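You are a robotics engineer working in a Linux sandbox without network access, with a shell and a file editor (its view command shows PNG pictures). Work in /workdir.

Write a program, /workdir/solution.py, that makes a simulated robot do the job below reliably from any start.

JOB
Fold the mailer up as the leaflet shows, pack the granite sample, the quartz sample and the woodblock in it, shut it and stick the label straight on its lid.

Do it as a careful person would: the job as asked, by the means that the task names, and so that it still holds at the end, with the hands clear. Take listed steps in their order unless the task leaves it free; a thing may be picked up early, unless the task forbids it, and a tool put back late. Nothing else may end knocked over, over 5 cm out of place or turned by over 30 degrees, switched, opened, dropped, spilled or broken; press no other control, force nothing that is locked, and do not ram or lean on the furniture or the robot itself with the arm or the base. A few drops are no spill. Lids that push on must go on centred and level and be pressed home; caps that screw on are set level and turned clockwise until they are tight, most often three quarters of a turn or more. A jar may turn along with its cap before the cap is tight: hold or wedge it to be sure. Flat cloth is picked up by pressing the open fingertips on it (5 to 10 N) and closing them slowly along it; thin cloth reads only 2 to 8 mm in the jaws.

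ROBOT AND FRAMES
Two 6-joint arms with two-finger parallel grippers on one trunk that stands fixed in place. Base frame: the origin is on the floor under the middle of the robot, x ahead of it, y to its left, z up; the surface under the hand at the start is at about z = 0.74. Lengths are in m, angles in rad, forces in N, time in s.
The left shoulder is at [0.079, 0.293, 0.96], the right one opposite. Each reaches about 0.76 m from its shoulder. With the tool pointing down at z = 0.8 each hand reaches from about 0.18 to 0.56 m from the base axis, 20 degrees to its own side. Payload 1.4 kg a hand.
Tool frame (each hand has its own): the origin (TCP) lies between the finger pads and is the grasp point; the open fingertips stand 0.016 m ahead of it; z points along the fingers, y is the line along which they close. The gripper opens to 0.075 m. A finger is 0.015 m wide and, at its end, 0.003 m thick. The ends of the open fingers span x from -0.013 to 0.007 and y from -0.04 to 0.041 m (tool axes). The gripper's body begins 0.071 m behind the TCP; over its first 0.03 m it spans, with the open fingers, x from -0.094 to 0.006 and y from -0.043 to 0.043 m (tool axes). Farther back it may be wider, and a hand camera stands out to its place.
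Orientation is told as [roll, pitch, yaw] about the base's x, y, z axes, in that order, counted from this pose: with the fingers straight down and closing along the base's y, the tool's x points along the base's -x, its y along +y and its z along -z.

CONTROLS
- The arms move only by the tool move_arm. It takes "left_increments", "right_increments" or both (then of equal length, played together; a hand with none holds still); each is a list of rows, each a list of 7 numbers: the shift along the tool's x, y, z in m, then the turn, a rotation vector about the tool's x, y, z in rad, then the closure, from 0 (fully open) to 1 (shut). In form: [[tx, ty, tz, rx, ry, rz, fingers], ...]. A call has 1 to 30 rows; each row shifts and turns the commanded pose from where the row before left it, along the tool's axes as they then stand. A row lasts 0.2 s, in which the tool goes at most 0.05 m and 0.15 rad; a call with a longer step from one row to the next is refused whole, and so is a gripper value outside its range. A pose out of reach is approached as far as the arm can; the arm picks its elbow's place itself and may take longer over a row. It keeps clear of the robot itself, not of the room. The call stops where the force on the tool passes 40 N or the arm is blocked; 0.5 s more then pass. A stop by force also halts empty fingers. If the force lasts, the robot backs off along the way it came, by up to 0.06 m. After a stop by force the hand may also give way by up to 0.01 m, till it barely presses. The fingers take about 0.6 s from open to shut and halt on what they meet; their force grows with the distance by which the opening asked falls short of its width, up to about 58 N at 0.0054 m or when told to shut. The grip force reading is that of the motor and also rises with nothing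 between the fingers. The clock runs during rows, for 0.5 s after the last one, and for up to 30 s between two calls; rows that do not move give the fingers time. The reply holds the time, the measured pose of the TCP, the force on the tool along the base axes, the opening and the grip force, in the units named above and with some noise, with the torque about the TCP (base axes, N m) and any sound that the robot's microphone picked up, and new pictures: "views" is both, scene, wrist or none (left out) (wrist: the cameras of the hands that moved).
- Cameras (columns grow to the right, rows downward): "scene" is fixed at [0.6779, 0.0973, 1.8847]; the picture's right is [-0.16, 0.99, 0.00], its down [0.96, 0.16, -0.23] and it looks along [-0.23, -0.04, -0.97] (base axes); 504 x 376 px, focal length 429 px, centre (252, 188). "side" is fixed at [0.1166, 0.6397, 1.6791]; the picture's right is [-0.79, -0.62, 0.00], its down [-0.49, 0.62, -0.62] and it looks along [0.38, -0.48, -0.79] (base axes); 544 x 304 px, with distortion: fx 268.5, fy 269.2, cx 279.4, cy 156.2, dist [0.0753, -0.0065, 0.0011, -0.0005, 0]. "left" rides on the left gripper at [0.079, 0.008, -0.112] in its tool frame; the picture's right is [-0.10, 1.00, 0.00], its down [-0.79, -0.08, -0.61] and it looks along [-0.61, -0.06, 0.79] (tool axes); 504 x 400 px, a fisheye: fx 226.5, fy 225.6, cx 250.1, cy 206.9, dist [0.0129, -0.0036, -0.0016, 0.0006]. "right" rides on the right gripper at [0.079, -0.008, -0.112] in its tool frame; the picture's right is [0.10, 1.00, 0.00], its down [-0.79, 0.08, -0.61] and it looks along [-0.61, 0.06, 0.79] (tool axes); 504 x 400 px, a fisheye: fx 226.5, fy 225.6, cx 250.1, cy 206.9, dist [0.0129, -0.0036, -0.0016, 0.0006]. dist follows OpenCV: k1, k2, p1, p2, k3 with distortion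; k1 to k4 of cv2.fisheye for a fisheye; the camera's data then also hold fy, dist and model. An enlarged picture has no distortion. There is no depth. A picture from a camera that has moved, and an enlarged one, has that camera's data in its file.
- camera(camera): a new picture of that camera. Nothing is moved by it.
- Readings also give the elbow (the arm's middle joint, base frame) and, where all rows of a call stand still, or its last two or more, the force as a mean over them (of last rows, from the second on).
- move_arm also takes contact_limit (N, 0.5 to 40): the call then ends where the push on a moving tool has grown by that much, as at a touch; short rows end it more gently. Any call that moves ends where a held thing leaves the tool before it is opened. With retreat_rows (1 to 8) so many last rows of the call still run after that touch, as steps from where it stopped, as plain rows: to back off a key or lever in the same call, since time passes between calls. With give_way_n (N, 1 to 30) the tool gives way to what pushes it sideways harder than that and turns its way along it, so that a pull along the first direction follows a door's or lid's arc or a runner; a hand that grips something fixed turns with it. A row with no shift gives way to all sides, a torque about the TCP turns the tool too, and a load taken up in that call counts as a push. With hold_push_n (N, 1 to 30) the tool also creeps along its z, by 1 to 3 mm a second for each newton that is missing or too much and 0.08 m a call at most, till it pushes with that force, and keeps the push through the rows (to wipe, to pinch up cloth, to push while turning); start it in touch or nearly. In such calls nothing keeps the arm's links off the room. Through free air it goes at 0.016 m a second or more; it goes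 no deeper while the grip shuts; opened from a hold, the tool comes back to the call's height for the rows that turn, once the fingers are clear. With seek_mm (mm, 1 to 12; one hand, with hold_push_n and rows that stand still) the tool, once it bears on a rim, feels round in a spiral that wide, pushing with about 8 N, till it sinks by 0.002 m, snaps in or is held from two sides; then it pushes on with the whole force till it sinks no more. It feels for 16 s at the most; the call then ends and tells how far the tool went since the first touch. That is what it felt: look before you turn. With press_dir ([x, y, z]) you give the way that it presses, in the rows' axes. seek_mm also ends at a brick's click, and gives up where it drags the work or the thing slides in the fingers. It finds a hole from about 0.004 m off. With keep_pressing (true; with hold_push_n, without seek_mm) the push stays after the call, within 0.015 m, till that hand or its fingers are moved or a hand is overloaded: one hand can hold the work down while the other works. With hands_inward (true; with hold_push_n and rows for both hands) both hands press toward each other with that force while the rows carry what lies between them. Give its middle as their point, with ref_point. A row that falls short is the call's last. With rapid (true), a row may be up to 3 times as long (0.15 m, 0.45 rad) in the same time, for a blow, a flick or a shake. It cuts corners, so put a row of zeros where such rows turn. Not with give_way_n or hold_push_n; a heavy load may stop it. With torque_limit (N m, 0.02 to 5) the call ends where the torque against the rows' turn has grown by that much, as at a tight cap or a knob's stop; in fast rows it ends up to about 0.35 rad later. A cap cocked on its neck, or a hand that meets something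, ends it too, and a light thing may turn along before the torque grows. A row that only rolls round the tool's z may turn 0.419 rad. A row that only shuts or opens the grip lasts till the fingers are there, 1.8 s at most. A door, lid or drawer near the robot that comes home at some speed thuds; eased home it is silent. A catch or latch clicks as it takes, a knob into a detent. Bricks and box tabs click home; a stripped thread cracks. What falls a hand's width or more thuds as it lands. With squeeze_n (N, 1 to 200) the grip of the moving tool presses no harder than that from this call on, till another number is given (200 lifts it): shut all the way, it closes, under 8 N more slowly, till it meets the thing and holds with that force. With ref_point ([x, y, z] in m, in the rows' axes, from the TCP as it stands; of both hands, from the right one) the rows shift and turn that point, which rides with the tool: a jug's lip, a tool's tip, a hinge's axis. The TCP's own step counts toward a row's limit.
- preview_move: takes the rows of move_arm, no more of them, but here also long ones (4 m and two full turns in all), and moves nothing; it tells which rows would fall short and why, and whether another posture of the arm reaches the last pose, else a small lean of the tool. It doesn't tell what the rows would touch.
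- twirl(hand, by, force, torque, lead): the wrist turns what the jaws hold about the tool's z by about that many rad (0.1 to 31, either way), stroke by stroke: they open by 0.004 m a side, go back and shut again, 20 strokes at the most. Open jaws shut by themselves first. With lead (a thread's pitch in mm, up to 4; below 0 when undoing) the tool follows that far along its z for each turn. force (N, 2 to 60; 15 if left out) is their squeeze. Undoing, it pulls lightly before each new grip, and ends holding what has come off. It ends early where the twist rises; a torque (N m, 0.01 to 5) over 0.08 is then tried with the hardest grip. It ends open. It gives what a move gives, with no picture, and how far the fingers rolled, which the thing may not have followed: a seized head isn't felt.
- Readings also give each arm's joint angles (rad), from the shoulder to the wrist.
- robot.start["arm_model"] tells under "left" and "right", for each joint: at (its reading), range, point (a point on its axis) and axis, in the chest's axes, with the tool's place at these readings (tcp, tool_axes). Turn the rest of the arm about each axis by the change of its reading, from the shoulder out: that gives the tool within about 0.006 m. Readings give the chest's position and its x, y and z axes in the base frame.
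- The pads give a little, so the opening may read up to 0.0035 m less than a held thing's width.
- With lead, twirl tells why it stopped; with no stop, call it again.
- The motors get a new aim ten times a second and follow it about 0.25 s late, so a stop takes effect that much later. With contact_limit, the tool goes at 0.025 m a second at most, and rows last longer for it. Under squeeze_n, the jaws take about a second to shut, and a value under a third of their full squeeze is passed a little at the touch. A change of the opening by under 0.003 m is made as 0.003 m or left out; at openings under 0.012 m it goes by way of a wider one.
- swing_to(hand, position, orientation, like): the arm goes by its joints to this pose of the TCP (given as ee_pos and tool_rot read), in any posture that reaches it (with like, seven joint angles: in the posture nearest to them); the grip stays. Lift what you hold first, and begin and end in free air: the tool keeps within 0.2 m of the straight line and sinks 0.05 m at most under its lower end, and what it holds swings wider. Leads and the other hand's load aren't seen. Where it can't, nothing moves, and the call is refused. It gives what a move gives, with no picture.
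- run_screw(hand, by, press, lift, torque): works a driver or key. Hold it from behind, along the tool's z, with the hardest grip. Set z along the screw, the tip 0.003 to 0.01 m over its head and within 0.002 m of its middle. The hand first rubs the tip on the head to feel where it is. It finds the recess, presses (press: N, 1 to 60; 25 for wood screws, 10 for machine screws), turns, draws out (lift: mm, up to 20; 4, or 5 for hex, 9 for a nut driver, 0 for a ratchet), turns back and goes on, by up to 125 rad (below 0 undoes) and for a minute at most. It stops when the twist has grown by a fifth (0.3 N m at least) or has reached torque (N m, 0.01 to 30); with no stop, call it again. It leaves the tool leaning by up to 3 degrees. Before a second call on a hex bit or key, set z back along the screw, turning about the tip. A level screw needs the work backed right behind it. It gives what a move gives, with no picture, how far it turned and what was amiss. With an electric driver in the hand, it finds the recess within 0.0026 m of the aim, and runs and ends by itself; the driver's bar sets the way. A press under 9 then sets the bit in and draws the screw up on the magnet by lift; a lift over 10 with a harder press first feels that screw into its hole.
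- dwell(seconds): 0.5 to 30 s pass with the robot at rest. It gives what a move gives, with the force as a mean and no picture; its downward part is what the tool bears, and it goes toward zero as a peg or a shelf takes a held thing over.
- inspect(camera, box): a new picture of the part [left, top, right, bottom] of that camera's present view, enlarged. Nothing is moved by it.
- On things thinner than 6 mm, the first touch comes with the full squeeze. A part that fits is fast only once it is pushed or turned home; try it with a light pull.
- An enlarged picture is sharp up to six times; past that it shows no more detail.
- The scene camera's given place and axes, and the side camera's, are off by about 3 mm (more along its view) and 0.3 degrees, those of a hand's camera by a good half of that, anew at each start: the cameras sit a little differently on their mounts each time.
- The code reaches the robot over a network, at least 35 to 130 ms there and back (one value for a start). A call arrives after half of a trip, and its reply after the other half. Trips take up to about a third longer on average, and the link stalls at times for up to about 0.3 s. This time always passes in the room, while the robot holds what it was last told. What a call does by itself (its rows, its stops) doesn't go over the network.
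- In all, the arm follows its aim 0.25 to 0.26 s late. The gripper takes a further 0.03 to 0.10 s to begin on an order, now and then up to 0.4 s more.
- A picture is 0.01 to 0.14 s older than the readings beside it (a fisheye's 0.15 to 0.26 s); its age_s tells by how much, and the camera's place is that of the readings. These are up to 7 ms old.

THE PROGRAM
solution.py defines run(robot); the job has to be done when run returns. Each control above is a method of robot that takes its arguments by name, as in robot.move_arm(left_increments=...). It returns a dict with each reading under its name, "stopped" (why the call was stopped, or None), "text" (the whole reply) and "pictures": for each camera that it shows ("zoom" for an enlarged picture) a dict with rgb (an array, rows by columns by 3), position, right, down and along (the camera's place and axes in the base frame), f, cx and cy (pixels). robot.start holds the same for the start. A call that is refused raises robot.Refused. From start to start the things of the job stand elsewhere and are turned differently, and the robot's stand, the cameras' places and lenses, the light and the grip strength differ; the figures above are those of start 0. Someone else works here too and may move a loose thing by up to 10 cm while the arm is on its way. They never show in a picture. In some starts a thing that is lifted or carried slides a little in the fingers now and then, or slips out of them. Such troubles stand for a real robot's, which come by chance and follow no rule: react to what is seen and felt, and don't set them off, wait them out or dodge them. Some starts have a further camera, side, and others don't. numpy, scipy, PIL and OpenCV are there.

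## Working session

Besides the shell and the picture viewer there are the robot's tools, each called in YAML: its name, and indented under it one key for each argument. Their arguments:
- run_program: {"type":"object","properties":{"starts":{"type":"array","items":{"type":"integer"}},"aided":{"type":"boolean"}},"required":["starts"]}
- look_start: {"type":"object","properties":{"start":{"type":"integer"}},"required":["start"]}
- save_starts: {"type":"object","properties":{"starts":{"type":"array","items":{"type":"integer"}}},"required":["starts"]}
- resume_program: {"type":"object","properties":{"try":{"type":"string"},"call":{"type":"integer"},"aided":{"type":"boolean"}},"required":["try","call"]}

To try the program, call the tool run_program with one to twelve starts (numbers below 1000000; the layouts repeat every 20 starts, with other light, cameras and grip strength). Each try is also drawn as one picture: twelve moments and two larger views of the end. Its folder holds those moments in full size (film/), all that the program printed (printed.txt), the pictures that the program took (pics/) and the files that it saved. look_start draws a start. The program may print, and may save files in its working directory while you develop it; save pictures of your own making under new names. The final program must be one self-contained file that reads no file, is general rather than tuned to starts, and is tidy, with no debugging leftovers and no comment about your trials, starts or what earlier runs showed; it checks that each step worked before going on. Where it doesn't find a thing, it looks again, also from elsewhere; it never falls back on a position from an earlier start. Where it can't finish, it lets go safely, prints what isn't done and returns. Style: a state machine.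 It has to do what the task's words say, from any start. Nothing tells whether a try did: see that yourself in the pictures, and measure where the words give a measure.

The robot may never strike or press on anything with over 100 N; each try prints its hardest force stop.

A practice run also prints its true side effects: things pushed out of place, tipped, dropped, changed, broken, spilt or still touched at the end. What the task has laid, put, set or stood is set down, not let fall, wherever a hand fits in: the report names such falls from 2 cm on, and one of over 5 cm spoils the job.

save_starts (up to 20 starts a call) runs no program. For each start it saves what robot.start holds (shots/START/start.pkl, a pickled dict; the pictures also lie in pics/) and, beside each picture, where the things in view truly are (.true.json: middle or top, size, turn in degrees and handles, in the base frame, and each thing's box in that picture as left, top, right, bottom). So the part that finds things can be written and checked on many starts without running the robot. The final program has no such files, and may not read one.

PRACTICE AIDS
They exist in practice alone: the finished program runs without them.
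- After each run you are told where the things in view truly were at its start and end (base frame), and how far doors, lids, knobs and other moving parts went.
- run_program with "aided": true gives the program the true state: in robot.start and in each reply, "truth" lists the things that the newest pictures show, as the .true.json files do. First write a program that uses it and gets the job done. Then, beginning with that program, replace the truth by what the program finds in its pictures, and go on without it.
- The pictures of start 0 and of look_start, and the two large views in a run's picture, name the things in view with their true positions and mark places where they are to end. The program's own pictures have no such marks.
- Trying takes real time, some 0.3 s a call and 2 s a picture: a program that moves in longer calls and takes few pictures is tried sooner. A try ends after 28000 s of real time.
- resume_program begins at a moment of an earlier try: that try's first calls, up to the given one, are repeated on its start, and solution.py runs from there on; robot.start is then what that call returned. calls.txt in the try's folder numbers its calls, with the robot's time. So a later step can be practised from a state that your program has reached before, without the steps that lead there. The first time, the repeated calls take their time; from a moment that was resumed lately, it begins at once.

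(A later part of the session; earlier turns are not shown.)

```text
truly, at the end (base frame, m): mailer middle [0.38, 0.057, 0.741], turned -94.0 degrees; granite sample middle [0.381, 0.054, 0.752], turned -93.0 degrees; mailer inside top [0.384, 0.057, 0.743], turned -94.0 degrees; quartz sample middle [0.388, 0.107, 0.752], turned 89.0 degrees; woodblock middle [0.385, 0.001, 0.752], turned -94.0 degrees; label middle [0.387, 0.03, 0.804], turned -93.0 degrees; mailer left front ear middle [0.353, 0.159, 0.772], turned to 89.5 degrees (shut 90.0, open 0.0); mailer left wall top middle [0.386, 0.157, 0.805], turned to 81.2 degrees (shut 90.0, open 0.0); mailer left outer wall middle [0.386, 0.16, 0.773], turned to 89.6 degrees (shut 90.0, open 0.0); mailer left inner wall middle [0.386, 0.153, 0.775], turned to 98.0 degrees (shut 90.0, open 0.0); mailer left lid wing middle [0.386, 0.147, 0.779], turned to 94.2 degrees (shut 90.0, open 0.0); mailer left back ear middle [0.418, 0.155, 0.771], turned to 89.5 degrees (shut 90.0, open 0.0); label feeder middle [0.61, -0.386, 0.777], turned -88.0 degrees; mailer front wall middle [0.32, 0.061, 0.773], turned to 89.2 degrees (shut 90.0, open 0.0)
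truly, parts that move: mailer right inner wall turns from 90 (shut) to 0 (open) degrees: 0 at the start, -0.4 to 110.5 on the way, 97.4 at the end; mailer left front ear turns from 90 (shut) to 0 (open) degrees: -0 at the start, -8.3 to 156.9 on the way, 89.5 at the end; mailer right wall top turns from 90 (shut) to 0 (open) degrees: 0 at the start, 0 to 96.1 on the way, 81.9 at the end; mailer left inner wall turns from 90 (shut) to 0 (open) degrees: 0 at the start, -0.6 to 109.9 on the way, 98 at the end; mailer right front ear turns from 90 (shut) to 0 (open) degrees: -0 at the start, -20.7 to 155.6 on the way, 89.5 at the end; mailer right outer wall turns from 90 (shut) to 0 (open) degrees: -0 at the start, -0 to 90 on the way, 89.6 at the end; mailer left wall top turns from 90 (shut) to 0 (open) degrees: 0 at the start, 0 to 99 on the way, 81.2 at the end; mailer left outer wall turns from 90 (shut) to 0 (open) degrees: -0 at the start, -0.1 to 90.4 on the way, 89.6 at the end

start 245: the program ran to its end; ended at 924 s after 384 calls; force stops 0; side effects: none; picture: runs/070_start245/film.png
truly, at the start (base frame, m): mailer middle [0.36, 0.131, 0.741], turned -118.0 degrees; granite sample middle [0.37, 0.403, 0.749], turned 160.0 degrees; mailer inside top [0.364, 0.129, 0.743], turned -118.0 degrees; quartz sample middle [0.504, 0.367, 0.749], turned -61.0 degrees; woodblock middle [0.355, -0.211, 0.749], turned 49.0 degrees; label middle [0.621, -0.227, 0.815], turned -105.0 degrees; mailer front wall middle [0.28, 0.173, 0.741], turned to -0.0 degrees (shut 90.0, open 0.0); mailer left front ear middle [0.34, 0.284, 0.741], turned to -0.0 degrees (shut 90.0, open 0.0); mailer left outer wall middle [0.423, 0.251, 0.741], turned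 to 0.0 degrees (shut 90.0, open 0.0); mailer right inner wall middle [0.265, -0.05, 0.741], turned to 0.0 degrees (shut 90.0, open 0.0); mailer right wall top middle [0.281, -0.019, 0.741], turned to 0.0 degrees (shut 90.0, open 0.0); mailer left wall top middle [0.439, 0.282, 0.741], turned to 0.0 degrees (shut 90.0, open 0.0); mailer right outer wall middle [0.297, 0.012, 0.741], turned to 0.0 degrees (shut 90.0, open 0.0); mailer right back ear middle [0.381, -0.022, 0.741], turned to 0.0 degrees (shut 90.0, open 0.0); mailer left inner wall middle [0.455, 0.312, 0.741], turned to 0.0 degrees (shut 90.0, open 0.0); mailer back wall middle [0.44, 0.089, 0.741], turned to -0.0 degrees (shut 90.0, open 0.0)
truly, at the end (base frame, m): mailer middle [0.387, 0.046, 0.741], turned -92.0 degrees; granite sample middle [0.391, 0.045, 0.752], turned 88.0 degrees; mailer inside top [0.391, 0.046, 0.743], turned -92.0 degrees; quartz sample middle [0.396, 0.097, 0.752], turned -89.0 degrees; woodblock middle [0.391, -0.008, 0.752], turned 85.0 degrees; label middle [0.389, 0.02, 0.804], turned -92.0 degrees; mailer left front ear middle [0.357, 0.147, 0.772], turned to 89.5 degrees (shut 90.0, open 0.0); mailer left wall top middle [0.39, 0.146, 0.805], turned to 82.0 degrees (shut 90.0, open 0.0); mailer left outer wall middle [0.39, 0.149, 0.773], turned to 89.6 degrees (shut 90.0, open 0.0); mailer left inner wall middle [0.39, 0.142, 0.774], turned to 97.3 degrees (shut 90.0, open 0.0); mailer left lid wing middle [0.39, 0.135, 0.779], turned to 95.6 degrees (shut 90.0, open 0.0); mailer left back ear middle [0.422, 0.145, 0.771], turned to 89.5 degrees (shut 90.0, open 0.0)
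truly, parts that move: mailer front wall turns from 90 (shut) to 0 (open) degrees: -0 at the start, -0 to 144.8 on the way, 89.2 at the end; mailer left front ear turns from 90 (shut) to 0 (open) degrees: -0 at the start, -23.5 to 152.1 on the way, 89.5 at the end; mailer left outer wall turns from 90 (shut) to 0 (open) degrees: 0 at the start, 0 to 90.8 on the way, 89.6 at the end; mailer right inner wall turns from 90 (shut) to 0 (open) degrees: 0 at the start, -0.6 to 110.3 on the way, 98 at the end; mailer right wall top turns from 90 (shut) to 0 (open) degrees: 0 at the start, 0 to 94.9 on the way, 81.3 at the end; mailer left wall top turns from 90 (shut) to 0 (open) degrees: 0 at the start, 0 to 99.5 on the way, 82 at the end; mailer right outer wall turns from 90 (shut) to 0 (open) degrees: 0 at the start, -2.3 to 90 on the way, 89.6 at the end; mailer right back ear turns from 90 (shut) to 0 (open) degrees: 0 at the start, 0 to 161.9 on the way, 89.5 at the end

start 249: the program ran to its end; ended at 942 s after 411 calls; force stops 0; side effects: none; picture: runs/070_start249/film.png
truly, at the start (base frame, m): mailer middle [0.451, 0.098, 0.741], turned -47.0 degrees; granite sample middle [0.338, 0.438, 0.749], turned -150.0 degrees; mailer inside top [0.454, 0.1, 0.743], turned -47.0 degrees; quartz sample middle [0.46, 0.426, 0.749], turned 153.0 degrees; woodblock middle [0.455, -0.282, 0.749], turned 39.0 degrees; label middle [0.532, -0.187, 0.815], turned -95.0 degrees; mailer left wall top middle [0.336, 0.222, 0.741], turned to 0.0 degrees (shut 90.0, open 0.0); mailer left outer wall middle [0.36, 0.197, 0.741], turned to -0.0 degrees (shut 90.0, open 0.0); mailer left inner wall middle [0.313, 0.248, 0.741], turned to 0.0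 degrees (shut 90.0, open 0.0); mailer left back ear middle [0.431, 0.251, 0.741], turned to 0.0 degrees (shut 90.0, open 0.0); mailer left front ear middle [0.3, 0.13, 0.741], turned to -0.0 degrees (shut 90.0, open 0.0); mailer left lid wing middle [0.506, 0.305, 0.741], turned to 0.0 degrees (shut 90.0, open 0.0); mailer back wall middle [0.518, 0.159, 0.741], turned to -0.0 degrees (shut 90.0, open 0.0); mailer front wall middle [0.385, 0.036, 0.741], turned to 0.0 degrees (shut 90.0, open 0.0); mailer lid middle [0.583, 0.219, 0.741], turned to -0.0 degrees (shut 90.0, open 0.0); mailer tuck flap middle [0.646, 0.277, 0.741], turned to -0.0 degrees (shut 90.0, open 0.0)
truly, at the end (base frame, m): mailer middle [0.385, 0.049, 0.741], turned -92.0 degrees; granite sample middle [0.391, 0.1, 0.752], turned -89.0 degrees; mailer inside top [0.389, 0.049, 0.743], turned -92.0 degrees; quartz sample middle [0.389, 0.049, 0.752], turned 88.0 degrees; woodblock middle [0.39, -0.003, 0.752], turned 83.0 degrees; label middle [0.385, 0.028, 0.804], turned -92.0 degrees; mailer left front ear middle [0.356, 0.15, 0.772], turned to 89.5 degrees (shut 90.0, open 0.0); mailer left wall top middle [0.389, 0.149, 0.805], turned to 84.6 degrees (shut 90.0, open 0.0); mailer left outer wall middle [0.389, 0.152, 0.773], turned to 89.6 degrees (shut 90.0, open 0.0); mailer left inner wall middle [0.389, 0.145, 0.774], turned to 94.7 degrees (shut 90.0, open 0.0); mailer left lid wing middle [0.389, 0.139, 0.779], turned to 93.1 degrees (shut 90.0, open 0.0); mailer left back ear middle [0.421, 0.148, 0.771], turned to 89.5 degrees (shut 90.0, open 0.0)
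truly, parts that move: mailer left wall top turns from 90 (shut) to 0 (open) degrees: 0 at the start, 0 to 99.7 on the way, 84.6 at the end; mailer left outer wall turns from 90 (shut) to 0 (open) degrees: -0 at the start, -0.1 to 90.4 on the way, 89.6 at the end; mailer left inner wall turns from 90 (shut) to 0 (open) degrees: 0 at the start, -0.6 to 109.8 on the way, 94.7 at the end; mailer left back ear turns from 90 (shut) to 0 (open) degrees: 0 at the start, 0 to 161.8 on the way, 89.5 at the end; mailer left front ear turns from 90 (shut) to 0 (open) degrees: -0 at the start, -22.9 to 155.4 on the way, 89.5 at the end; mailer left lid wing turns from 90 (shut) to 0 (open) degrees: 0 at the start, 0 to 156.8 on the way, 93.1 at the end; mailer back wall turns from 90 (shut) to 0 (open) degrees: -0 at the start, -0 to 91.2 on the way, 91.1 at the end; mailer front wall turns from 90 (shut) to 0 (open) degrees: 0 at the start, 0 to 144.6 on the way, 89.3 at the end

start 250: the program ran to its end; ended at 981 s after 429 calls; force stops 0; side effects: none; picture: runs/070_start250/film.png
truly, at the start (base frame, m): mailer middle [0.453, 0.157, 0.741], turned 49.0 degrees; granite sample middle [0.602, 0.427, 0.749], turned -116.0 degrees; mailer inside top [0.45, 0.16, 0.743], turned 49.0 degrees; quartz sample middle [0.326, 0.417, 0.749], turned -109.0 degrees; woodblock middle [0.386, -0.279, 0.749], turned 125.0 degrees; label middle [0.546, -0.13, 0.815], turned -98.0 degrees; mailer left inner wall middle [0.318, 0.003, 0.741], turned to 0.0 degrees (shut 90.0, open 0.0); mailer left wall top middle [0.341, 0.029, 0.741], turned to 0.0 degrees (shut 90.0, open 0.0); mailer lid middle [0.318, 0.275, 0.741], turned to -0.0 degrees (shut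 90.0, open 0.0); mailer left outer wall middle [0.364, 0.055, 0.741], turned to -0.0 degrees (shut 90.0, open 0.0); mailer back wall middle [0.384, 0.217, 0.741], turned to -0.0 degrees (shut 90.0, open 0.0); mailer left lid wing middle [0.241, 0.189, 0.741], turned to 0.0 degrees (shut 90.0, open 0.0); mailer tuck flap middle [0.253, 0.331, 0.741], turned to -0.0 degrees (shut 90.0, open 0.0); mailer left front ear middle [0.437, 0.003, 0.741], turned to -0.0 degrees (shut 90.0, open 0.0); mailer left back ear middle [0.303, 0.121, 0.741], turned to 0.0 degrees (shut 90.0, open 0.0); mailer right lid wing middle [0.393, 0.362, 0.741], turned to 0.0 degrees (shut 90.0, open 0.0)
truly, at the end (base frame, m): mailer middle [0.395, 0.093, 0.741], turned -93.0 degrees; granite sample middle [0.397, 0.092, 0.752], turned -94.0 degrees; mailer inside top [0.399, 0.093, 0.743], turned -93.0 degrees; quartz sample middle [0.404, 0.144, 0.752], turned -89.0 degrees; woodblock middle [0.397, 0.039, 0.752], turned 84.0 degrees; label middle [0.395, 0.071, 0.804], turned -93.0 degrees; mailer left front ear middle [0.367, 0.194, 0.772], turned to 89.5 degrees (shut 90.0, open 0.0); mailer left wall top middle [0.4, 0.193, 0.805], turned to 82.7 degrees (shut 90.0, open 0.0); mailer left outer wall middle [0.4, 0.196, 0.773], turned to 89.6 degrees (shut 90.0, open 0.0); mailer left inner wall middle [0.4, 0.189, 0.774], turned to 96.6 degrees (shut 90.0, open 0.0); mailer left lid wing middle [0.401, 0.183, 0.779], turned to 94.0 degrees (shut 90.0, open 0.0); mailer left back ear middle [0.432, 0.191, 0.771], turned to 89.5 degrees (shut 90.0, open 0.0); mailer front wall middle [0.336, 0.096, 0.773], turned to 89.4 degrees (shut 90.0, open 0.0); mailer tuck flap middle [0.339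, 0.096, 0.772], turned to 88.3 degrees (shut 90.0, open 0.0); mailer lid middle [0.396, 0.093, 0.802], turned to 91.3 degrees (shut 90.0, open 0.0)
truly, parts that move: mailer left inner wall turns from 90 (shut) to 0 (open) degrees: 0 at the start, -1.6 to 110.2 on the way, 96.6 at the end; mailer left wall top turns from 90 (shut) to 0 (open) degrees: 0 at the start, 0 to 99.7 on the way, 82.7 at the end; mailer lid turns from 90 (shut) to 0 (open) degrees: -0 at the start, -13.7 to 91.5 on the way, 91.3 at the end; mailer left outer wall turns from 90 (shut) to 0 (open) degrees: -0 at the start, -0.1 to 90.7 on the way, 89.6 at the end; mailer back wall turns from 90 (shut) to 0 (open) degrees: -0 at the start, -0.2 to 91.2 on the way, 91 at the end; mailer left lid wing turns from 90 (shut) to 0 (open) degrees: 0 at the start, 0 to 158.3 on the way, 94 at the end; mailer tuck flap turns from 90 (shut) to 0 (open) degrees: -0 at the start, -0.8 to 127.8 on the way, 88.3 at the end; mailer left front ear turns from 90 (shut) to 0 (open) degrees: -0 at the start, -5.2 to 157.3 on the way, 89.5 at the end
pack: a move was stopped on its way

start 252: the program ran to its end; ended at 906 s after 375 calls; force stops 0; side effects: none; picture: runs/070_start252/film.png
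truly, at the start (base frame, m): mailer middle [0.426, 0.05, 0.741], turned -74.0 degrees; granite sample middle [0.359, 0.374, 0.749], turned 96.0 degrees; mailer inside top [0.43, 0.051, 0.743], turned -74.0 degrees; quartz sample middle [0.451, 0.307, 0.749], turned 0.0 degrees; woodblock middle [0.331, -0.282, 0.749], turned -76.0 degrees; label middle [0.525, -0.244, 0.815], turned -72.0 degrees; mailer left front ear middle [0.306, 0.147, 0.741], turned to -0.0 degrees (shut 90.0, open 0.0); mailer right front ear middle [0.375, -0.095, 0.741], turned to -0.0 degrees (shut 90.0, open 0.0); mailer left outer wall middle [0.389, 0.18, 0.741], turned to -0.0 degrees (shut 90.0, open 0.0); mailer left wall top middle [0.379, 0.214, 0.741], turned to 0.0 degrees (shut 90.0, open 0.0); mailer left inner wall middle [0.37, 0.247, 0.741], turned to 0.0 degrees (shut 90.0, open 0.0); mailer front wall middle [0.339, 0.026, 0.741], turned to 0.0 degrees (shut 90.0, open 0.0); mailer right outer wall middle [0.463, -0.08, 0.741], turned to -0.0 degrees (shut 90.0, open 0.0); mailer right wall top middle [0.472, -0.113, 0.741], turned to 0.0 degrees (shut 90.0, open 0.0); mailer right inner wall middle [0.482, -0.146, 0.741], turned to 0.0 degrees (shut 90.0, open 0.0); mailer left back ear middle [0.477, 0.196, 0.741], turned to 0.0 degrees (shut 90.0, open 0.0)
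truly, at the end (base frame, m): mailer middle [0.392, 0.073, 0.741], turned -89.0 degrees; granite sample middle [0.397, 0.074, 0.752], turned 89.0 degrees; mailer inside top [0.396, 0.073, 0.743], turned -89.0 degrees; quartz sample middle [0.395, 0.125, 0.752], turned -87.0 degrees; woodblock middle [0.395, 0.021, 0.752], turned -92.0 degrees; label middle [0.395, 0.049, 0.804], turned -90.0 degrees; mailer left front ear middle [0.358, 0.172, 0.772], turned to 89.5 degrees (shut 90.0, open 0.0); mailer left wall top middle [0.391, 0.173, 0.805], turned to 81.4 degrees (shut 90.0, open 0.0); mailer left outer wall middle [0.391, 0.176, 0.773], turned to 89.6 degrees (shut 90.0, open 0.0); mailer left inner wall middle [0.391, 0.169, 0.775], turned to 97.9 degrees (shut 90.0, open 0.0); mailer left lid wing middle [0.392, 0.163, 0.779], turned to 95.1 degrees (shut 90.0, open 0.0); mailer left back ear middle [0.423, 0.173, 0.771], turned to 89.5 degrees (shut 90.0, open 0.0); mailer front wall middle [0.333, 0.072, 0.773], turned to 89.2 degrees (shut 90.0, open 0.0); mailer tuck flap middle [0.336, 0.072, 0.772], turned to 88.5 degrees (shut 90.0, open 0.0)
truly, parts that move: mailer left front ear turns from 90 (shut) to 0 (open) degrees: -0 at the start, -8.3 to 150.3 on the way, 89.5 at the end; mailer right front ear turns from 90 (shut) to 0 (open) degrees: -0 at the start, -21.1 to 154.4 on the way, 89.5 at the end; mailer left outer wall turns from 90 (shut) to 0 (open) degrees: -0 at the start, -0 to 90.4 on the way, 89.6 at the end; mailer left wall top turns from 90 (shut) to 0 (open) degrees: 0 at the start, 0 to 92.7 on the way, 81.4 at the end; mailer left inner wall turns from 90 (shut) to 0 (open) degrees: 0 at the start, -1.6 to 109.1 on the way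, 97.9 at the end; mailer front wall turns from 90 (shut) to 0 (open) degrees: 0 at the start, 0 to 143.9 on the way, 89.2 at the end; mailer right outer wall turns from 90 (shut) to 0 (open) degrees: -0 at the start, -2.6 to 90.4 on the way, 89.6 at the end; mailer right wall top turns from 90 (shut) to 0 (open) degrees: 0 at the start, -0.9 to 95.5 on the way, 80.1 at the end

start 254: the program ran to its end; ended at 1003 s after 425 calls; force stops 0; side effects: none; picture: runs/070_start254/film.png
truly, at the start (base frame, m): mailer middle [0.472, 0.073, 0.741], turned 57.0 degrees; granite sample middle [0.476, 0.323, 0.749], turned 91.0 degrees; mailer inside top [0.468, 0.075, 0.743], turned 57.0 degrees; quartz sample middle [0.625, 0.345, 0.749], turned -149.0 degrees; woodblock middle [0.474, -0.37, 0.749], turned 66.0 degrees; label middle [0.612, -0.31, 0.815], turned -70.0 degrees; mailer left inner wall middle [0.361, -0.099, 0.741], turned to 0.0 degrees (shut 90.0, open 0.0); mailer left wall top middle [0.379, -0.07, 0.741], turned to 0.0 degrees (shut 90.0, open 0.0); mailer left outer wall middle [0.398, -0.041, 0.741], turned to -0.0 degrees (shut 90.0, open 0.0); mailer left back ear middle [0.328, 0.015, 0.741], turned to 0.0 degrees (shut 90.0, open 0.0); mailer left front ear middle [0.478, -0.082, 0.741], turned to -0.0 degrees (shut 90.0, open 0.0); mailer left lid wing middle [0.258, 0.074, 0.741], turned to 0.0 degrees (shut 90.0, open 0.0); mailer back wall middle [0.395, 0.122, 0.741], turned to -0.0 degrees (shut 90.0, open 0.0); mailer front wall middle [0.547, 0.024, 0.741], turned to 0.0 degrees (shut 90.0, open 0.0); mailer lid middle [0.321, 0.17, 0.741], turned to -0.0 degrees (shut 90.0, open 0.0); mailer right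 lid wing middle [0.383, 0.267, 0.741], turned to 0.0 degrees (shut 90.0, open 0.0)
truly, at the end (base frame, m): mailer middle [0.386, 0.046, 0.741], turned -92.0 degrees; granite sample middle [0.387, 0.1, 0.752], turned 91.0 degrees; mailer inside top [0.39, 0.046, 0.743], turned -92.0 degrees; quartz sample middle [0.392, 0.044, 0.752], turned -91.0 degrees; woodblock middle [0.392, -0.009, 0.752], turned 85.0 degrees; label middle [0.389, 0.025, 0.804], turned -92.0 degrees; mailer left front ear middle [0.356, 0.147, 0.772], turned to 89.5 degrees (shut 90.0, open 0.0); mailer left wall top middle [0.389, 0.146, 0.805], turned to 83.7 degrees (shut 90.0, open 0.0); mailer left outer wall middle [0.389, 0.149, 0.773], turned to 89.6 degrees (shut 90.0, open 0.0); mailer left inner wall middle [0.389, 0.142, 0.774], turned to 95.6 degrees (shut 90.0, open 0.0); mailer left lid wing middle [0.389, 0.136, 0.779], turned to 93.3 degrees (shut 90.0, open 0.0); mailer left back ear middle [0.421, 0.145, 0.771], turned to 89.5 degrees (shut 90.0, open 0.0)
truly, parts that move: mailer left inner wall turns from 90 (shut) to 0 (open) degrees: 0 at the start, -0.8 to 109.6 on the way, 95.6 at the end; mailer left wall top turns from 90 (shut) to 0 (open) degrees: 0 at the start, 0 to 98.1 on the way, 83.7 at the end; mailer left outer wall turns from 90 (shut) to 0 (open) degrees: -0 at the start, -0.1 to 90.3 on the way, 89.6 at the end; mailer left back ear turns from 90 (shut) to 0 (open) degrees: 0 at the start, 0 to 159.6 on the way, 89.5 at the end; mailer left front ear turns from 90 (shut) to 0 (open) degrees: -0 at the start, -20.6 to 158.7 on the way, 89.5 at the end; mailer left lid wing turns from 90 (shut) to 0 (open) degrees: 0 at the start, 0 to 157.2 on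 the way, 93.3 at the end; mailer back wall turns from 90 (shut) to 0 (open) degrees: -0 at the start, -0 to 91.5 on the way, 91.2 at the end; mailer front wall turns from 90 (shut) to 0 (open) degrees: 0 at the start, 0 to 143.8 on the way, 89.2 at the end
pack: a move was stopped on its way

start 257: the program ran to its end; ended at 1028 s after 424 calls; force stops 0; side effects: none; picture: runs/070_start257/film.png
truly, at the start (base frame, m): mailer middle [0.449, 0.017, 0.741], turned -102.0 degrees; granite sample middle [0.299, 0.302, 0.749], turned 5.0 degrees; mailer inside top [0.453, 0.016, 0.743], turned -102.0 degrees; quartz sample middle [0.438, 0.355, 0.749], turned 76.0 degrees; woodblock middle [0.316, -0.298, 0.749], turned 171.0 degrees; label middle [0.523, -0.238, 0.815], turned -121.0 degrees; mailer right front ear middle [0.335, -0.087, 0.741], turned to -0.0 degrees (shut 90.0, open 0.0); mailer right wall top middle [0.413, -0.149, 0.741], turned to 0.0 degrees (shut 90.0, open 0.0); mailer right outer wall middle [0.42, -0.115, 0.741], turned to -0.0 degrees (shut 90.0, open 0.0); mailer right inner wall middle [0.406, -0.182, 0.741], turned to 0.0 degrees (shut 90.0, open 0.0); mailer left front ear middle [0.388, 0.159, 0.741], turned to -0.0 degrees (shut 90.0, open 0.0); mailer front wall middle [0.361, 0.036, 0.741], turned to 0.0 degrees (shut 90.0, open 0.0); mailer right back ear middle [0.509, -0.125, 0.741], turned to 0.0 degrees (shut 90.0, open 0.0); mailer left outer wall middle [0.477, 0.149, 0.741], turned to -0.0 degrees (shut 90.0, open 0.0); mailer left wall top middle [0.485, 0.183, 0.741], turned to 0.0 degrees (shut 90.0, open 0.0); mailer left inner wall middle [0.492, 0.217, 0.741], turned to 0.0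 degrees (shut 90.0, open 0.0)
truly, at the end (base frame, m): mailer middle [0.389, 0.09, 0.741], turned -92.0 degrees; granite sample middle [0.39, 0.089, 0.752], turned -93.0 degrees; mailer inside top [0.392, 0.089, 0.743], turned -92.0 degrees; quartz sample middle [0.4, 0.14, 0.752], turned 90.0 degrees; woodblock middle [0.392, 0.038, 0.752], turned 87.0 degrees; label middle [0.387, 0.061, 0.804], turned -91.0 degrees; mailer left front ear middle [0.358, 0.191, 0.772], turned to 89.5 degrees (shut 90.0, open 0.0); mailer left wall top middle [0.391, 0.19, 0.805], turned to 87.2 degrees (shut 90.0, open 0.0); mailer left outer wall middle [0.391, 0.193, 0.773], turned to 89.6 degrees (shut 90.0, open 0.0); mailer left inner wall middle [0.391, 0.186, 0.774], turned to 92.2 degrees (shut 90.0, open 0.0); mailer left lid wing middle [0.392, 0.181, 0.779], turned to 92.3 degrees (shut 90.0, open 0.0); mailer left back ear middle [0.423, 0.189, 0.771], turned to 89.5 degrees (shut 90.0, open 0.0); mailer front wall middle [0.329, 0.091, 0.773], turned to 89.2 degrees (shut 90.0, open 0.0); mailer tuck flap middle [0.332, 0.091, 0.772], turned to 88.5 degrees (shut 90.0, open 0.0); mailer lid middle [0.389, 0.09, 0.802], turned to 91.1 degrees (shut 90.0, open 0.0); label feeder middle [0.56, -0.26, 0.777], turned -121.0 degrees
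truly, parts that move: mailer right front ear turns from 90 (shut) to 0 (open) degrees: -0 at the start, -22 to 156.1 on the way, 89.5 at the end; mailer right wall top turns from 90 (shut) to 0 (open) degrees: 0 at the start, -7.7 to 96.1 on the way, 76.6 at the end; mailer right outer wall turns from 90 (shut) to 0 (open) degrees: -0 at the start, -4.1 to 90.4 on the way, 89.7 at the end; mailer right inner wall turns from 90 (shut) to 0 (open) degrees: 0 at the start, -0.2 to 129.5 on the way, 102.4 at the end; mailer left front ear turns from 90 (shut) to 0 (open) degrees: -0 at the start, -21.9 to 159.7 on the way, 89.5 at the end; mailer front wall turns from 90 (shut) to 0 (open) degrees: 0 at the start, 0 to 144.2 on the way, 89.2 at the end; mailer right back ear turns from 90 (shut) to 0 (open) degrees: 0 at the start, 0 to 164.6 on the way, 89.5 at the end; mailer left outer wall turns from 90 (shut) to 0 (open) degrees: -0 at the start, -0 to 90.4 on the way, 89.6 at the end
pack: a move was stopped on its way

start 258: the program ran to its end; ended at 944 s after 420 calls; force stops 0; side effects: none; picture: runs/070_start258/film.png
truly, at the start (base frame, m): mailer middle [0.455, 0.194, 0.741], turned -85.0 degrees; granite sample middle [0.39, 0.472, 0.749], turned 37.0 degrees; mailer inside top [0.459, 0.194, 0.743], turned -85.0 degrees; quartz sample middle [0.538, 0.426, 0.749], turned 91.0 degrees; woodblock middle [0.364, -0.202, 0.749], turned 129.0 degrees; label middle [0.689, -0.213, 0.815], turned -67.0 degrees; mailer front wall middle [0.365, 0.185, 0.741], turned to 0.0 degrees (shut 90.0, open 0.0); mailer left front ear middle [0.354, 0.311, 0.741], turned to -0.0 degrees (shut 90.0, open 0.0); mailer right front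 ear middle [0.378, 0.06, 0.741], turned to -0.0 degrees (shut 90.0, open 0.0); mailer left outer wall middle [0.442, 0.328, 0.741], turned to -0.0 degrees (shut 90.0, open 0.0); mailer left wall top middle [0.439, 0.363, 0.741], turned to 0.0 degrees (shut 90.0, open 0.0); mailer right inner wall middle [0.474, -0.009, 0.741], turned to 0.0 degrees (shut 90.0, open 0.0); mailer left inner wall middle [0.435, 0.397, 0.741], turned to 0.0 degrees (shut 90.0, open 0.0); mailer right wall top middle [0.471, 0.025, 0.741], turned to 0.0 degrees (shut 90.0, open 0.0); mailer right outer wall middle [0.468, 0.059, 0.741], turned to -0.0 degrees (shut 90.0, open 0.0); mailer back wall middle [0.545, 0.202, 0.741], turned to -0.0 degrees (shut 90.0, open 0.0)
truly, at the end (base frame, m): mailer middle [0.386, 0.047, 0.741], turned -92.0 degrees; granite sample middle [0.386, 0.048, 0.752], turned 88.0 degrees; mailer inside top [0.39, 0.046, 0.743], turned -92.0 degrees; quartz sample middle [0.394, 0.099, 0.752], turned 92.0 degrees; woodblock middle [0.388, -0.004, 0.752], turned 84.0 degrees; label middle [0.386, 0.018, 0.804], turned -92.0 degrees; mailer left front ear middle [0.356, 0.148, 0.772], turned to 89.5 degrees (shut 90.0, open 0.0); mailer left wall top middle [0.389, 0.147, 0.805], turned to 84.2 degrees (shut 90.0, open 0.0); mailer left outer wall middle [0.389, 0.15, 0.773], turned to 89.6 degrees (shut 90.0, open 0.0); mailer left inner wall middle [0.389, 0.143, 0.774], turned to 95.1 degrees (shut 90.0, open 0.0); mailer left lid wing middle [0.39, 0.137, 0.779], turned to 94.0 degrees (shut 90.0, open 0.0); mailer left back ear middle [0.421, 0.146, 0.771], turned to 89.5 degrees (shut 90.0, open 0.0)
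truly, parts that move: mailer front wall turns from 90 (shut) to 0 (open) degrees: 0 at the start, 0 to 143.6 on the way, 89.5 at the end; mailer left front ear turns from 90 (shut) to 0 (open) degrees: -0 at the start, -7.9 to 157.4 on the way, 89.5 at the end; mailer right front ear turns from 90 (shut) to 0 (open) degrees: -0 at the start, -20 to 153.8 on the way, 89.5 at the end; mailer left outer wall turns from 90 (shut) to 0 (open) degrees: -0 at the start, -0 to 90.4 on the way, 89.6 at the end; mailer left wall top turns from 90 (shut) to 0 (open) degrees: 0 at the start, 0 to 99.6 on the way, 84.2 at the end; mailer right inner wall turns from 90 (shut) to 0 (open) degrees: 0 at the start, -0.5 to 111 on the way, 97.2 at the end; mailer left inner wall turns from 90 (shut) to 0 (open) degrees: 0 at the start, -0.7 to 109.8 on the way, 95.1 at the end; mailer right wall top turns from 90 (shut) to 0 (open) degrees: 0 at the start, 0 to 98.8 on the way, 82.2 at the end
pack: a move was stopped on its way
pack: the sample no longer lies where it was

start 259: the program ran to its end; ended at 1006 s after 450 calls; force stops 0; side effects: none; picture: runs/070_start259/film.png
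truly, at the start (base frame, m): mailer middle [0.417, 0.177, 0.741], turned 137.0 degrees; granite sample middle [0.337, 0.403, 0.749], turned 135.0 degrees; mailer inside top [0.414, 0.174, 0.743], turned 137.0 degrees; quartz sample middle [0.489, 0.382, 0.749], turned -50.0 degrees; woodblock middle [0.323, -0.201, 0.749], turned -46.0 degrees; label middle [0.493, -0.218, 0.815], turned -81.0 degrees; mailer tuck flap middle [0.235, -0.015, 0.741], turned to -0.0 degrees (shut 90.0, open 0.0); mailer right outer wall middle [0.319, 0.27, 0.741], turned to -0.0 degrees (shut 90.0, open 0.0); mailer right back ear middle [0.264, 0.199, 0.741], turned to 0.0 degrees (shut 90.0, open 0.0); mailer right wall top middle [0.294, 0.294, 0.741], turned to 0.0 degrees (shut 90.0, open 0.0); mailer lid middle [0.294, 0.046, 0.741], turned to -0.0 degrees (shut 90.0, open 0.0); mailer left lid wing middle [0.377, -0.033, 0.741], turned to 0.0 degrees (shut 90.0, open 0.0); mailer right inner wall middle [0.269, 0.317, 0.741], turned to 0.0 degrees (shut 90.0, open 0.0); mailer right front ear middle [0.387, 0.328, 0.741], turned to -0.0 degrees (shut 90.0, open 0.0); mailer back wall middle [0.355, 0.111, 0.741], turned to -0.0 degrees (shut 90.0, open 0.0); mailer right lid wing middle [0.209, 0.125, 0.741], turned to 0.0 degrees (shut 90.0, open 0.0)
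truly, at the end (base frame, m): mailer middle [0.4, 0.084, 0.741], turned -97.0 degrees; granite sample middle [0.403, 0.081, 0.752], turned 83.0 degrees; mailer inside top [0.404, 0.083, 0.743], turned -97.0 degrees; quartz sample middle [0.412, 0.134, 0.752], turned -93.0 degrees; woodblock middle [0.4, 0.029, 0.752], turned -99.0 degrees; label middle [0.397, 0.058, 0.804], turned -97.0 degrees; mailer left front ear middle [0.379, 0.187, 0.772], turned to 89.5 degrees (shut 90.0, open 0.0); mailer left wall top middle [0.411, 0.183, 0.805], turned to 81.8 degrees (shut 90.0, open 0.0); mailer left outer wall middle [0.412, 0.186, 0.773], turned to 89.6 degrees (shut 90.0, open 0.0); mailer left inner wall middle [0.411, 0.179, 0.774], turned to 97.5 degrees (shut 90.0, open 0.0); mailer left lid wing middle [0.411, 0.173, 0.779], turned to 94.3 degrees (shut 90.0, open 0.0); mailer left back ear middle [0.443, 0.179, 0.771], turned to 89.5 degrees (shut 90.0, open 0.0); mailer front wall middle [0.341, 0.09, 0.773], turned to 89.3 degrees (shut 90.0, open 0.0); mailer tuck flap middle [0.344, 0.09, 0.772], turned to 88.4 degrees (shut 90.0, open 0.0); mailer lid middle [0.4, 0.083, 0.802], turned to 91.2 degrees (shut 90.0, open 0.0); label feeder middle [0.536, -0.211, 0.777], turned -81.0 degrees
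truly, parts that move: mailer tuck flap turns from 90 (shut) to 0 (open) degrees: -0 at the start, -2 to 126.4 on the way, 88.4 at the end; mailer right outer wall turns from 90 (shut) to 0 (open) degrees: -0 at the start, -5.2 to 90.3 on the way, 89.6 at the end; mailer right back ear turns from 90 (shut) to 0 (open) degrees: 0 at the start, 0 to 159.8 on the way, 89.5 at the end; mailer right wall top turns from 90 (shut) to 0 (open) degrees: 0 at the start, 0 to 99.4 on the way, 81.7 at the end; mailer lid turns from 90 (shut) to 0 (open) degrees: -0 at the start, -13.4 to 91.5 on the way, 91.2 at the end; mailer left lid wing turns from 90 (shut) to 0 (open) degrees: 0 at the start, 0 to 159 on the way, 94.3 at the end; mailer right inner wall turns from 90 (shut) to 0 (open) degrees: 0 at the start, -0.5 to 109.9 on the way, 97.7 at the end; mailer right front ear turns from 90 (shut) to 0 (open) degrees: -0 at the start, -15.7 to 155.9 on the way, 89.5 at the end
clear: the sample no longer lies where it was
```

```bash
cd /workdir; cmp solution.py old/clean_v1.py && echo same; for d in runs/070_start*; do echo "$d: $(cat $d/printed.txt | tr '\n' '|')"; done; ls runs/070_start240 runs/070_start240/film; ls runs/070_start240/pics | tail -6
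python3 - <<'EOF'
import glob,cv2,numpy as np
ims=[]
for d in sorted(glob.glob('runs/070_start*')):
    f=sorted(glob.glob(d+'/pics/*zoom*.png'))[-1]
    im=cv2.resize(cv2.imread(f),(480,360)); cv2.putText(im,d[-3:]+' '+f.split('/')[-1],(5,20),0,0.6,(0,0,255),2); ims.append(im)
cv2.imwrite('view/ends070.png',np.vstack([np.hstack(ims[i:i+4]) for i in (0,4,8)]))
EOF
```

```text
same
runs/070_start240: 
runs/070_start241: 
runs/070_start242: 
runs/070_start243: 
runs/070_start245: 
runs/070_start249: 
runs/070_start250: pack: a move was stopped on its way|
runs/070_start252: 
runs/070_start254: pack: a move was stopped on its way|
runs/070_start257: pack: a move was stopped on its way|
runs/070_start258: pack: a move was stopped on its way|pack: the sample no longer lies where it was|
runs/070_start259: clear: the sample no longer lies where it was|
runs/070_start240:
calls.txt
film
film.png
pics
printed.txt
solution.py

runs/070_start240/film:
00_0s.png
01_23s.png
02_71s.png
03_109s.png
04_158s.png
05_240s.png
06_377s.png
07_523s.png
08_586s.png
09_695s.png
10_792s.png
11_882s.png
401_zoom.json
401_zoom.png
428_zoom.json
428_zoom.png
429_zoom.json
429_zoom.png
```

View /workdir/view/ends070.png

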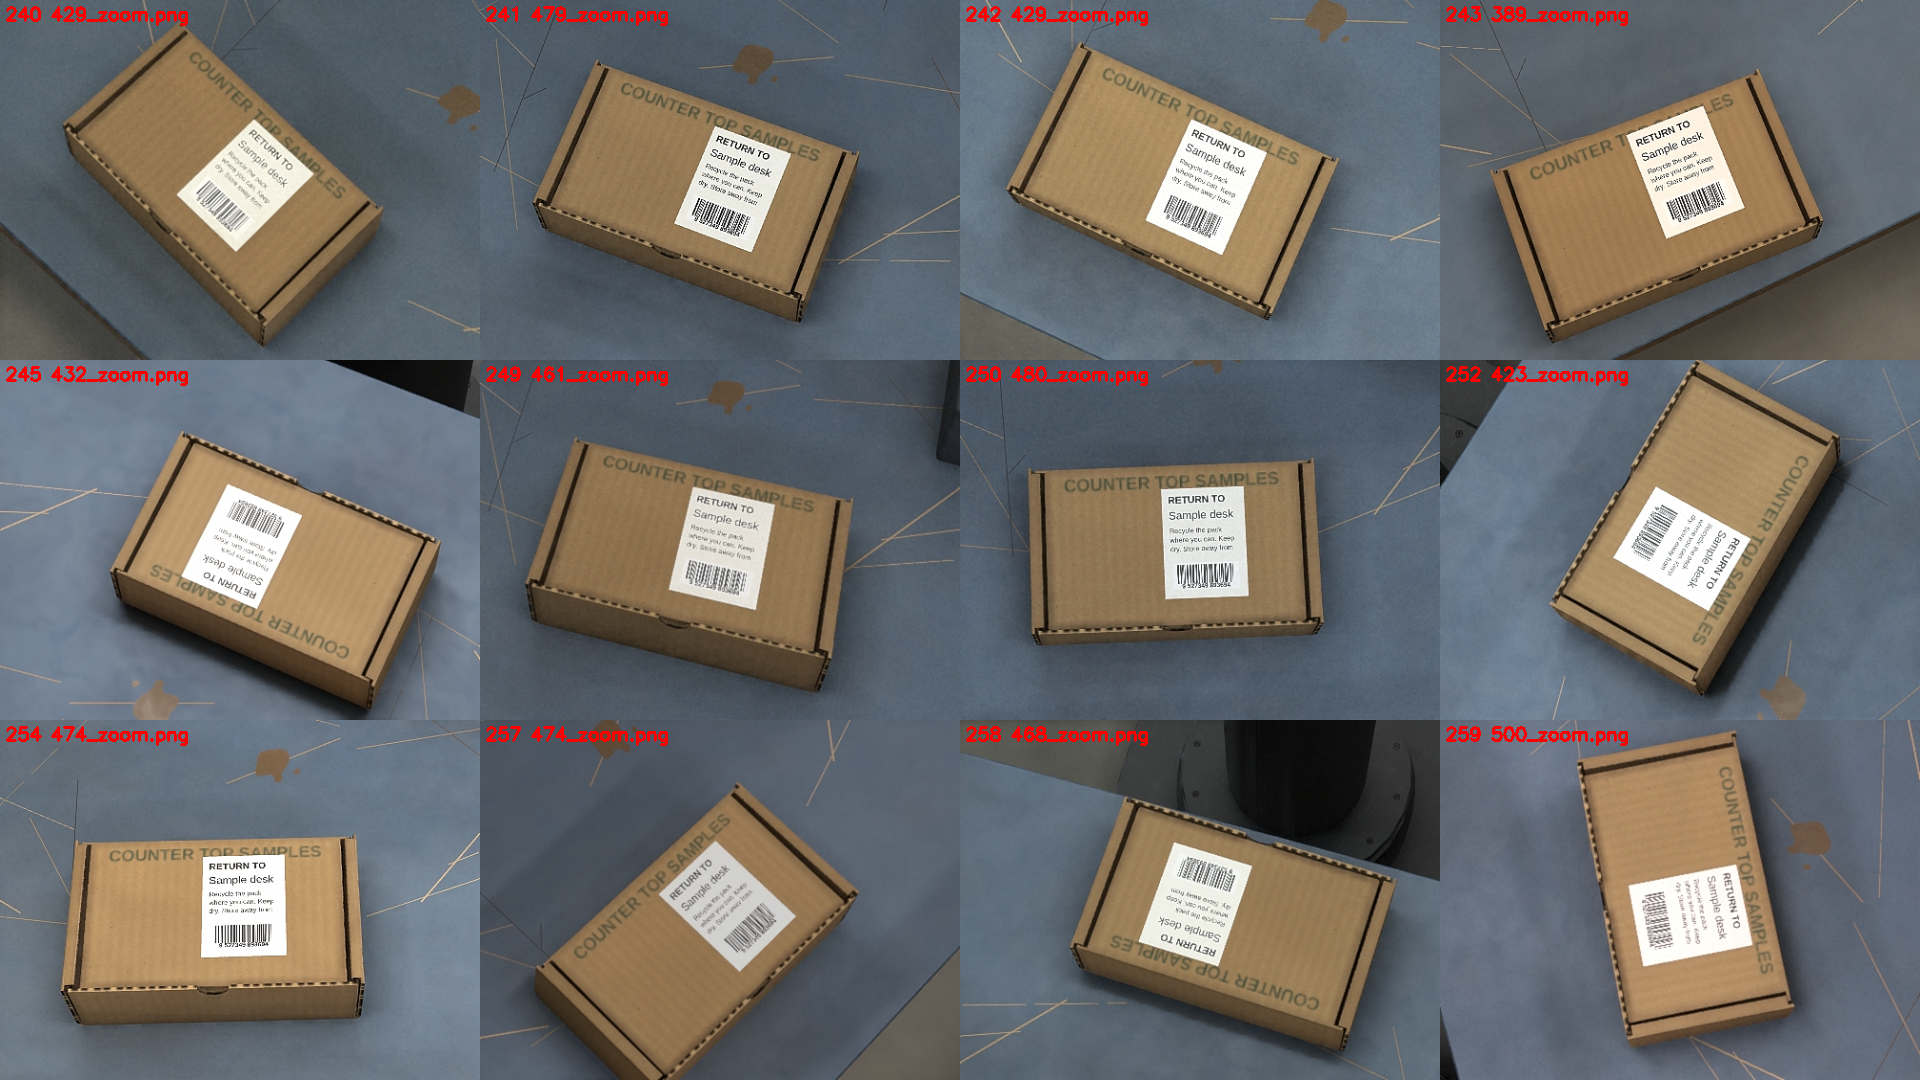

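```bash
cd /workdir; head -3 runs/070_start250/calls.txt | cut -c1-250; for s in 241 250 254 257 258 259; do echo == $s; grep -inE "stop|left the|leaves|slip|thud|force" runs/070_start$s/calls.txt | cut -c1-260 | head -6; done; grep -n "stopped on its way" -B14 solution.py | head -60; sed -n 1,75p src/i_pack.py
```

```text
1 0.8 s swing_to
2 1.6 s swing_to
3 5.0 s move_arm
== 241
== 250
== 254
== 257
== 258
== 259
869-                rows = self.rows_for({hand: [row[hand][3] if hand in row else arm.aim for row in rows]
870-                                      for hand, arm in self.arms.items()})
871-                continue
872-            for hand, (_, *state) in chunk[-1].items():
873-                self.arms[hand].commanded, self.arms[hand].drag, self.arms[hand].aim = state
874-            if reply["stopped"] or "out of reach" in reply["text"]:
875-                for hand in SIDE if reply["stopped"] else chunk[0]:
876-                    self.arms[hand].let_be()
877-                return False
878-        return True
879-
880-    def go(self, ways, rest=0, **options):
881-        """A move that has to run to its end."""
882-        if not self.move(ways, rest, **options):
883:            raise Trouble("a move was stopped on its way")


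class Packing(Folding):
    """The states that put the samples into the tray."""

    def pick(self, hand, block):
        """Takes a block up from the table. Returns the hand's tilt and how high above the table its tips were."""
        arm, boxes = self.arms[hand], self.in_the_way(block, self.mailer)
        self.hover(hand, block, 0.045, tool(*self.grasp_for(block, boxes)[1:]), OPEN)
        block = self.sight_block(hand, block)
        _, heading, tilt = self.grasp_for(block, boxes)
        miss = arm.tip - arm.aim["at"]
        self.rig.go({hand: [dict(at=np.r_[block[:2], TABLE + 0.04] - miss, tool=tool(heading, tilt)),
                            dict(at=np.r_[block[:2], TABLE + 0.008] - miss, pace=0.008), dict(rows=1),
                            dict(gap=0.03, rows=4)]}, rest=2, squeeze_n=200)
        self.note("gripped")
        if not 0.035 < arm.width < 0.044:
            raise Trouble("the sample is not in the jaws")
        return tilt, (arm.tip[2] - TABLE) / MM

    def stow(self, berth, tilt, height):
        """Sets the held block down on the tray's floor."""
        arm, lean = self.arms[self.hand], -7 * np.sign(berth)
        weight = (0, 0, 1.0)
        self.rig.go({self.hand: [dict(at=np.r_[arm.tip[:2], TABLE + 0.1], pace=0.02, push=EZ)]}, carrying=True)
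        self.work([dict(at=(215, -20, 100), tool=(0, tilt, 0), push=weight, pace=22),
                   dict(at=(berth, -8, 100), tool=(0, tilt, lean), pace=22)], rest=2, carrying=True)
        self.observe(self.hand)
        self.work([dict(at=(berth, 2, 45), pace=15)], rest=2, carrying=True)
        spot = np.array([berth, 2, CARD + height]) - (self.place_of(self.hand) - self.aim_of(self.hand)) * (1, 1, 0)
        self.work([dict(at=spot, pace=6), dict(push=(0, 0, -2), rows=2)], rest=1, carrying=True)
        self.note("set down")
        if arm.width < 0.012:
            raise Trouble("the sample has slipped out of the jaws")
        self.work([dict(gap=47, push=(0, 0, 0), rows=2), dict(rows=2), dict(at=(*spot[:2], 30), pace=10),
                   dict(at=(berth, -10, 110)), dict(at=(190, -40, 130))])
        self.note("stowed")

    def put_back(self, source):
        """Sets a block that is still in the jaws down where it was taken."""
        arm = self.arms[self.hand]
        if arm.width > 0.012 and arm.aim["gap"] < arm.width - 0.003:
            self.rig.move({self.hand: [dict(at=np.r_[arm.tip[:2], TABLE + 0.11], pace=0.015, push=EZ),
                                       dict(at=np.r_[source["at"][:2], TABLE + 0.11], tool=source["tool"], pace=0.02),
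                                       dict(at=source["at"] + 0.02 * EZ), dict(source, pace=0.004)]}, rest=2, carrying=True)

    def look_in_tray(self):
        """Counts the samples in the tray, and keeps the berths that are most free for those that are still outside."""
        self.hand = "right"
        self.work([dict(at=(150, -50, 130), tool=(85, 12, 0), gap=0, pad=0), dict(at=(-35, -15, 115))], rest=2)
        view, (u, v) = self.rig.look(self.hand), np.meshgrid(np.arange(-92, 93), np.arange(-52, 53))
        self.work([dict(at=(150, -50, 130))])
        tops = self.mailer.p + np.stack([u * MM, v * MM, np.full(u.shape, CARD * MM + BLOCK[2])], -1) @ self.mailer.R.T
        covered = view.read(view.tone, view.project(tops)) < 0.96
        self.note("covered %.2f" % (covered.sum() / 2880))
        if covered.sum() * MM ** 2 < (len(BERTHS) - len(self.blocks) - 0.65) * BLOCK[0] * BLOCK[1]:
            raise Trouble("a sample is neither on the table nor in the tray")
        self.berths = sorted(sorted(BERTHS, key=lambda berth: covered[np.abs(u - berth) < 26].sum())[:len(self.blocks)])

    def pack(self):
        """Packs one sample, the one that is easiest to take."""
        if self.berths:
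            self.take_stock()
        if len(self.blocks) < len(self.berths) or not self.blocks:
            self.look_in_tray()
        if not self.blocks:
            return "wings"
        merits = [self.grasp_for(block, self.in_the_way(block, self.mailer))[0] for block in self.blocks]
        block = self.blocks[np.argmax(merits)]
        self.hand = self.hand_for(block)
        if max(merits) < 0.003:
            _, block, goal = max(map(self.better_place, self.blocks), key=merit_of)
            if goal is None:
                raise Trouble("there is no room to take a sample")
            self.drag(block, goal)
```

View /workdir/runs/070_start258/film.png

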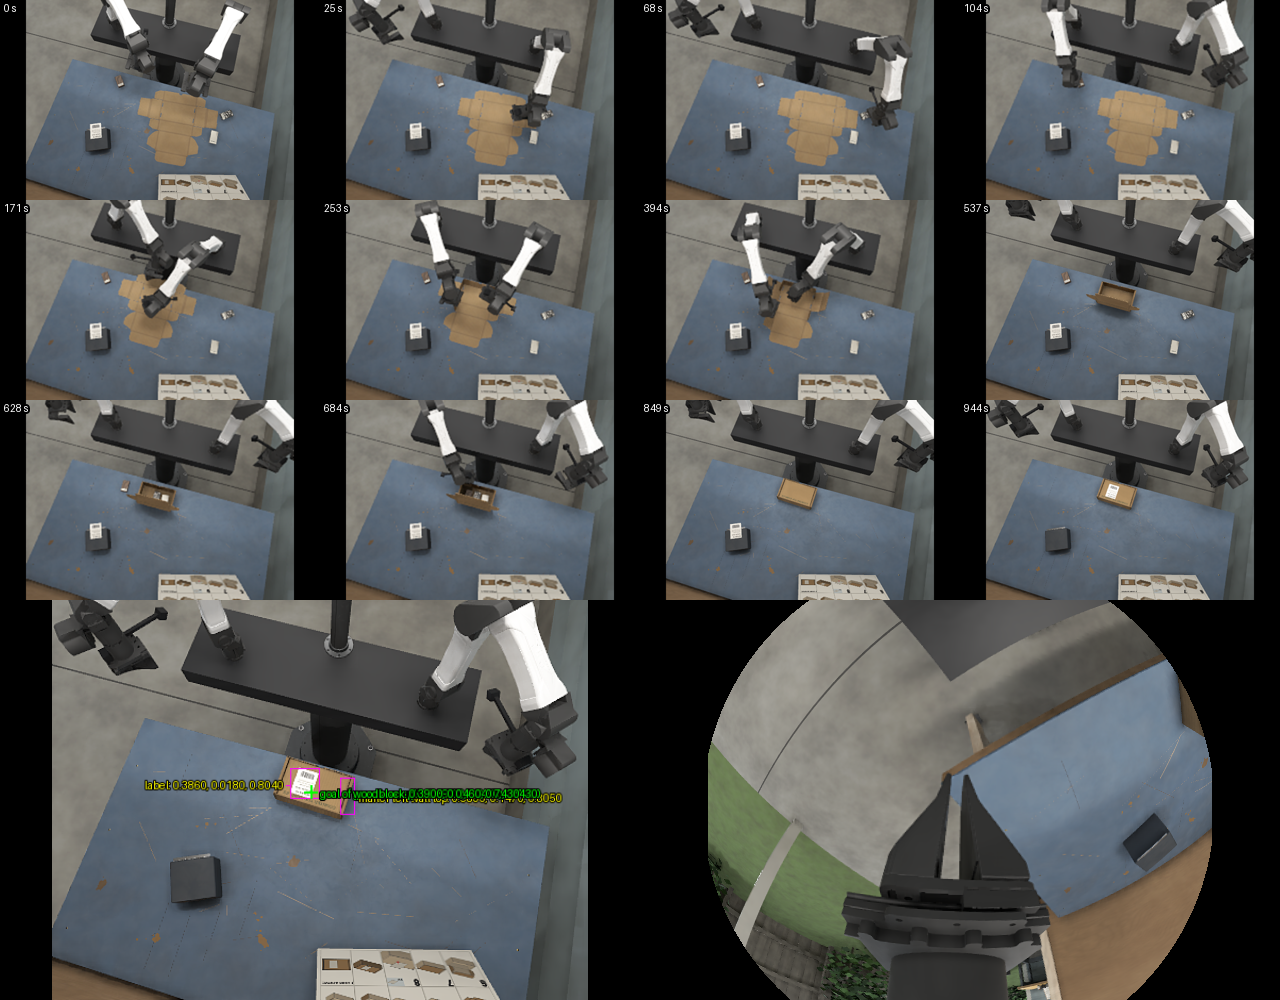

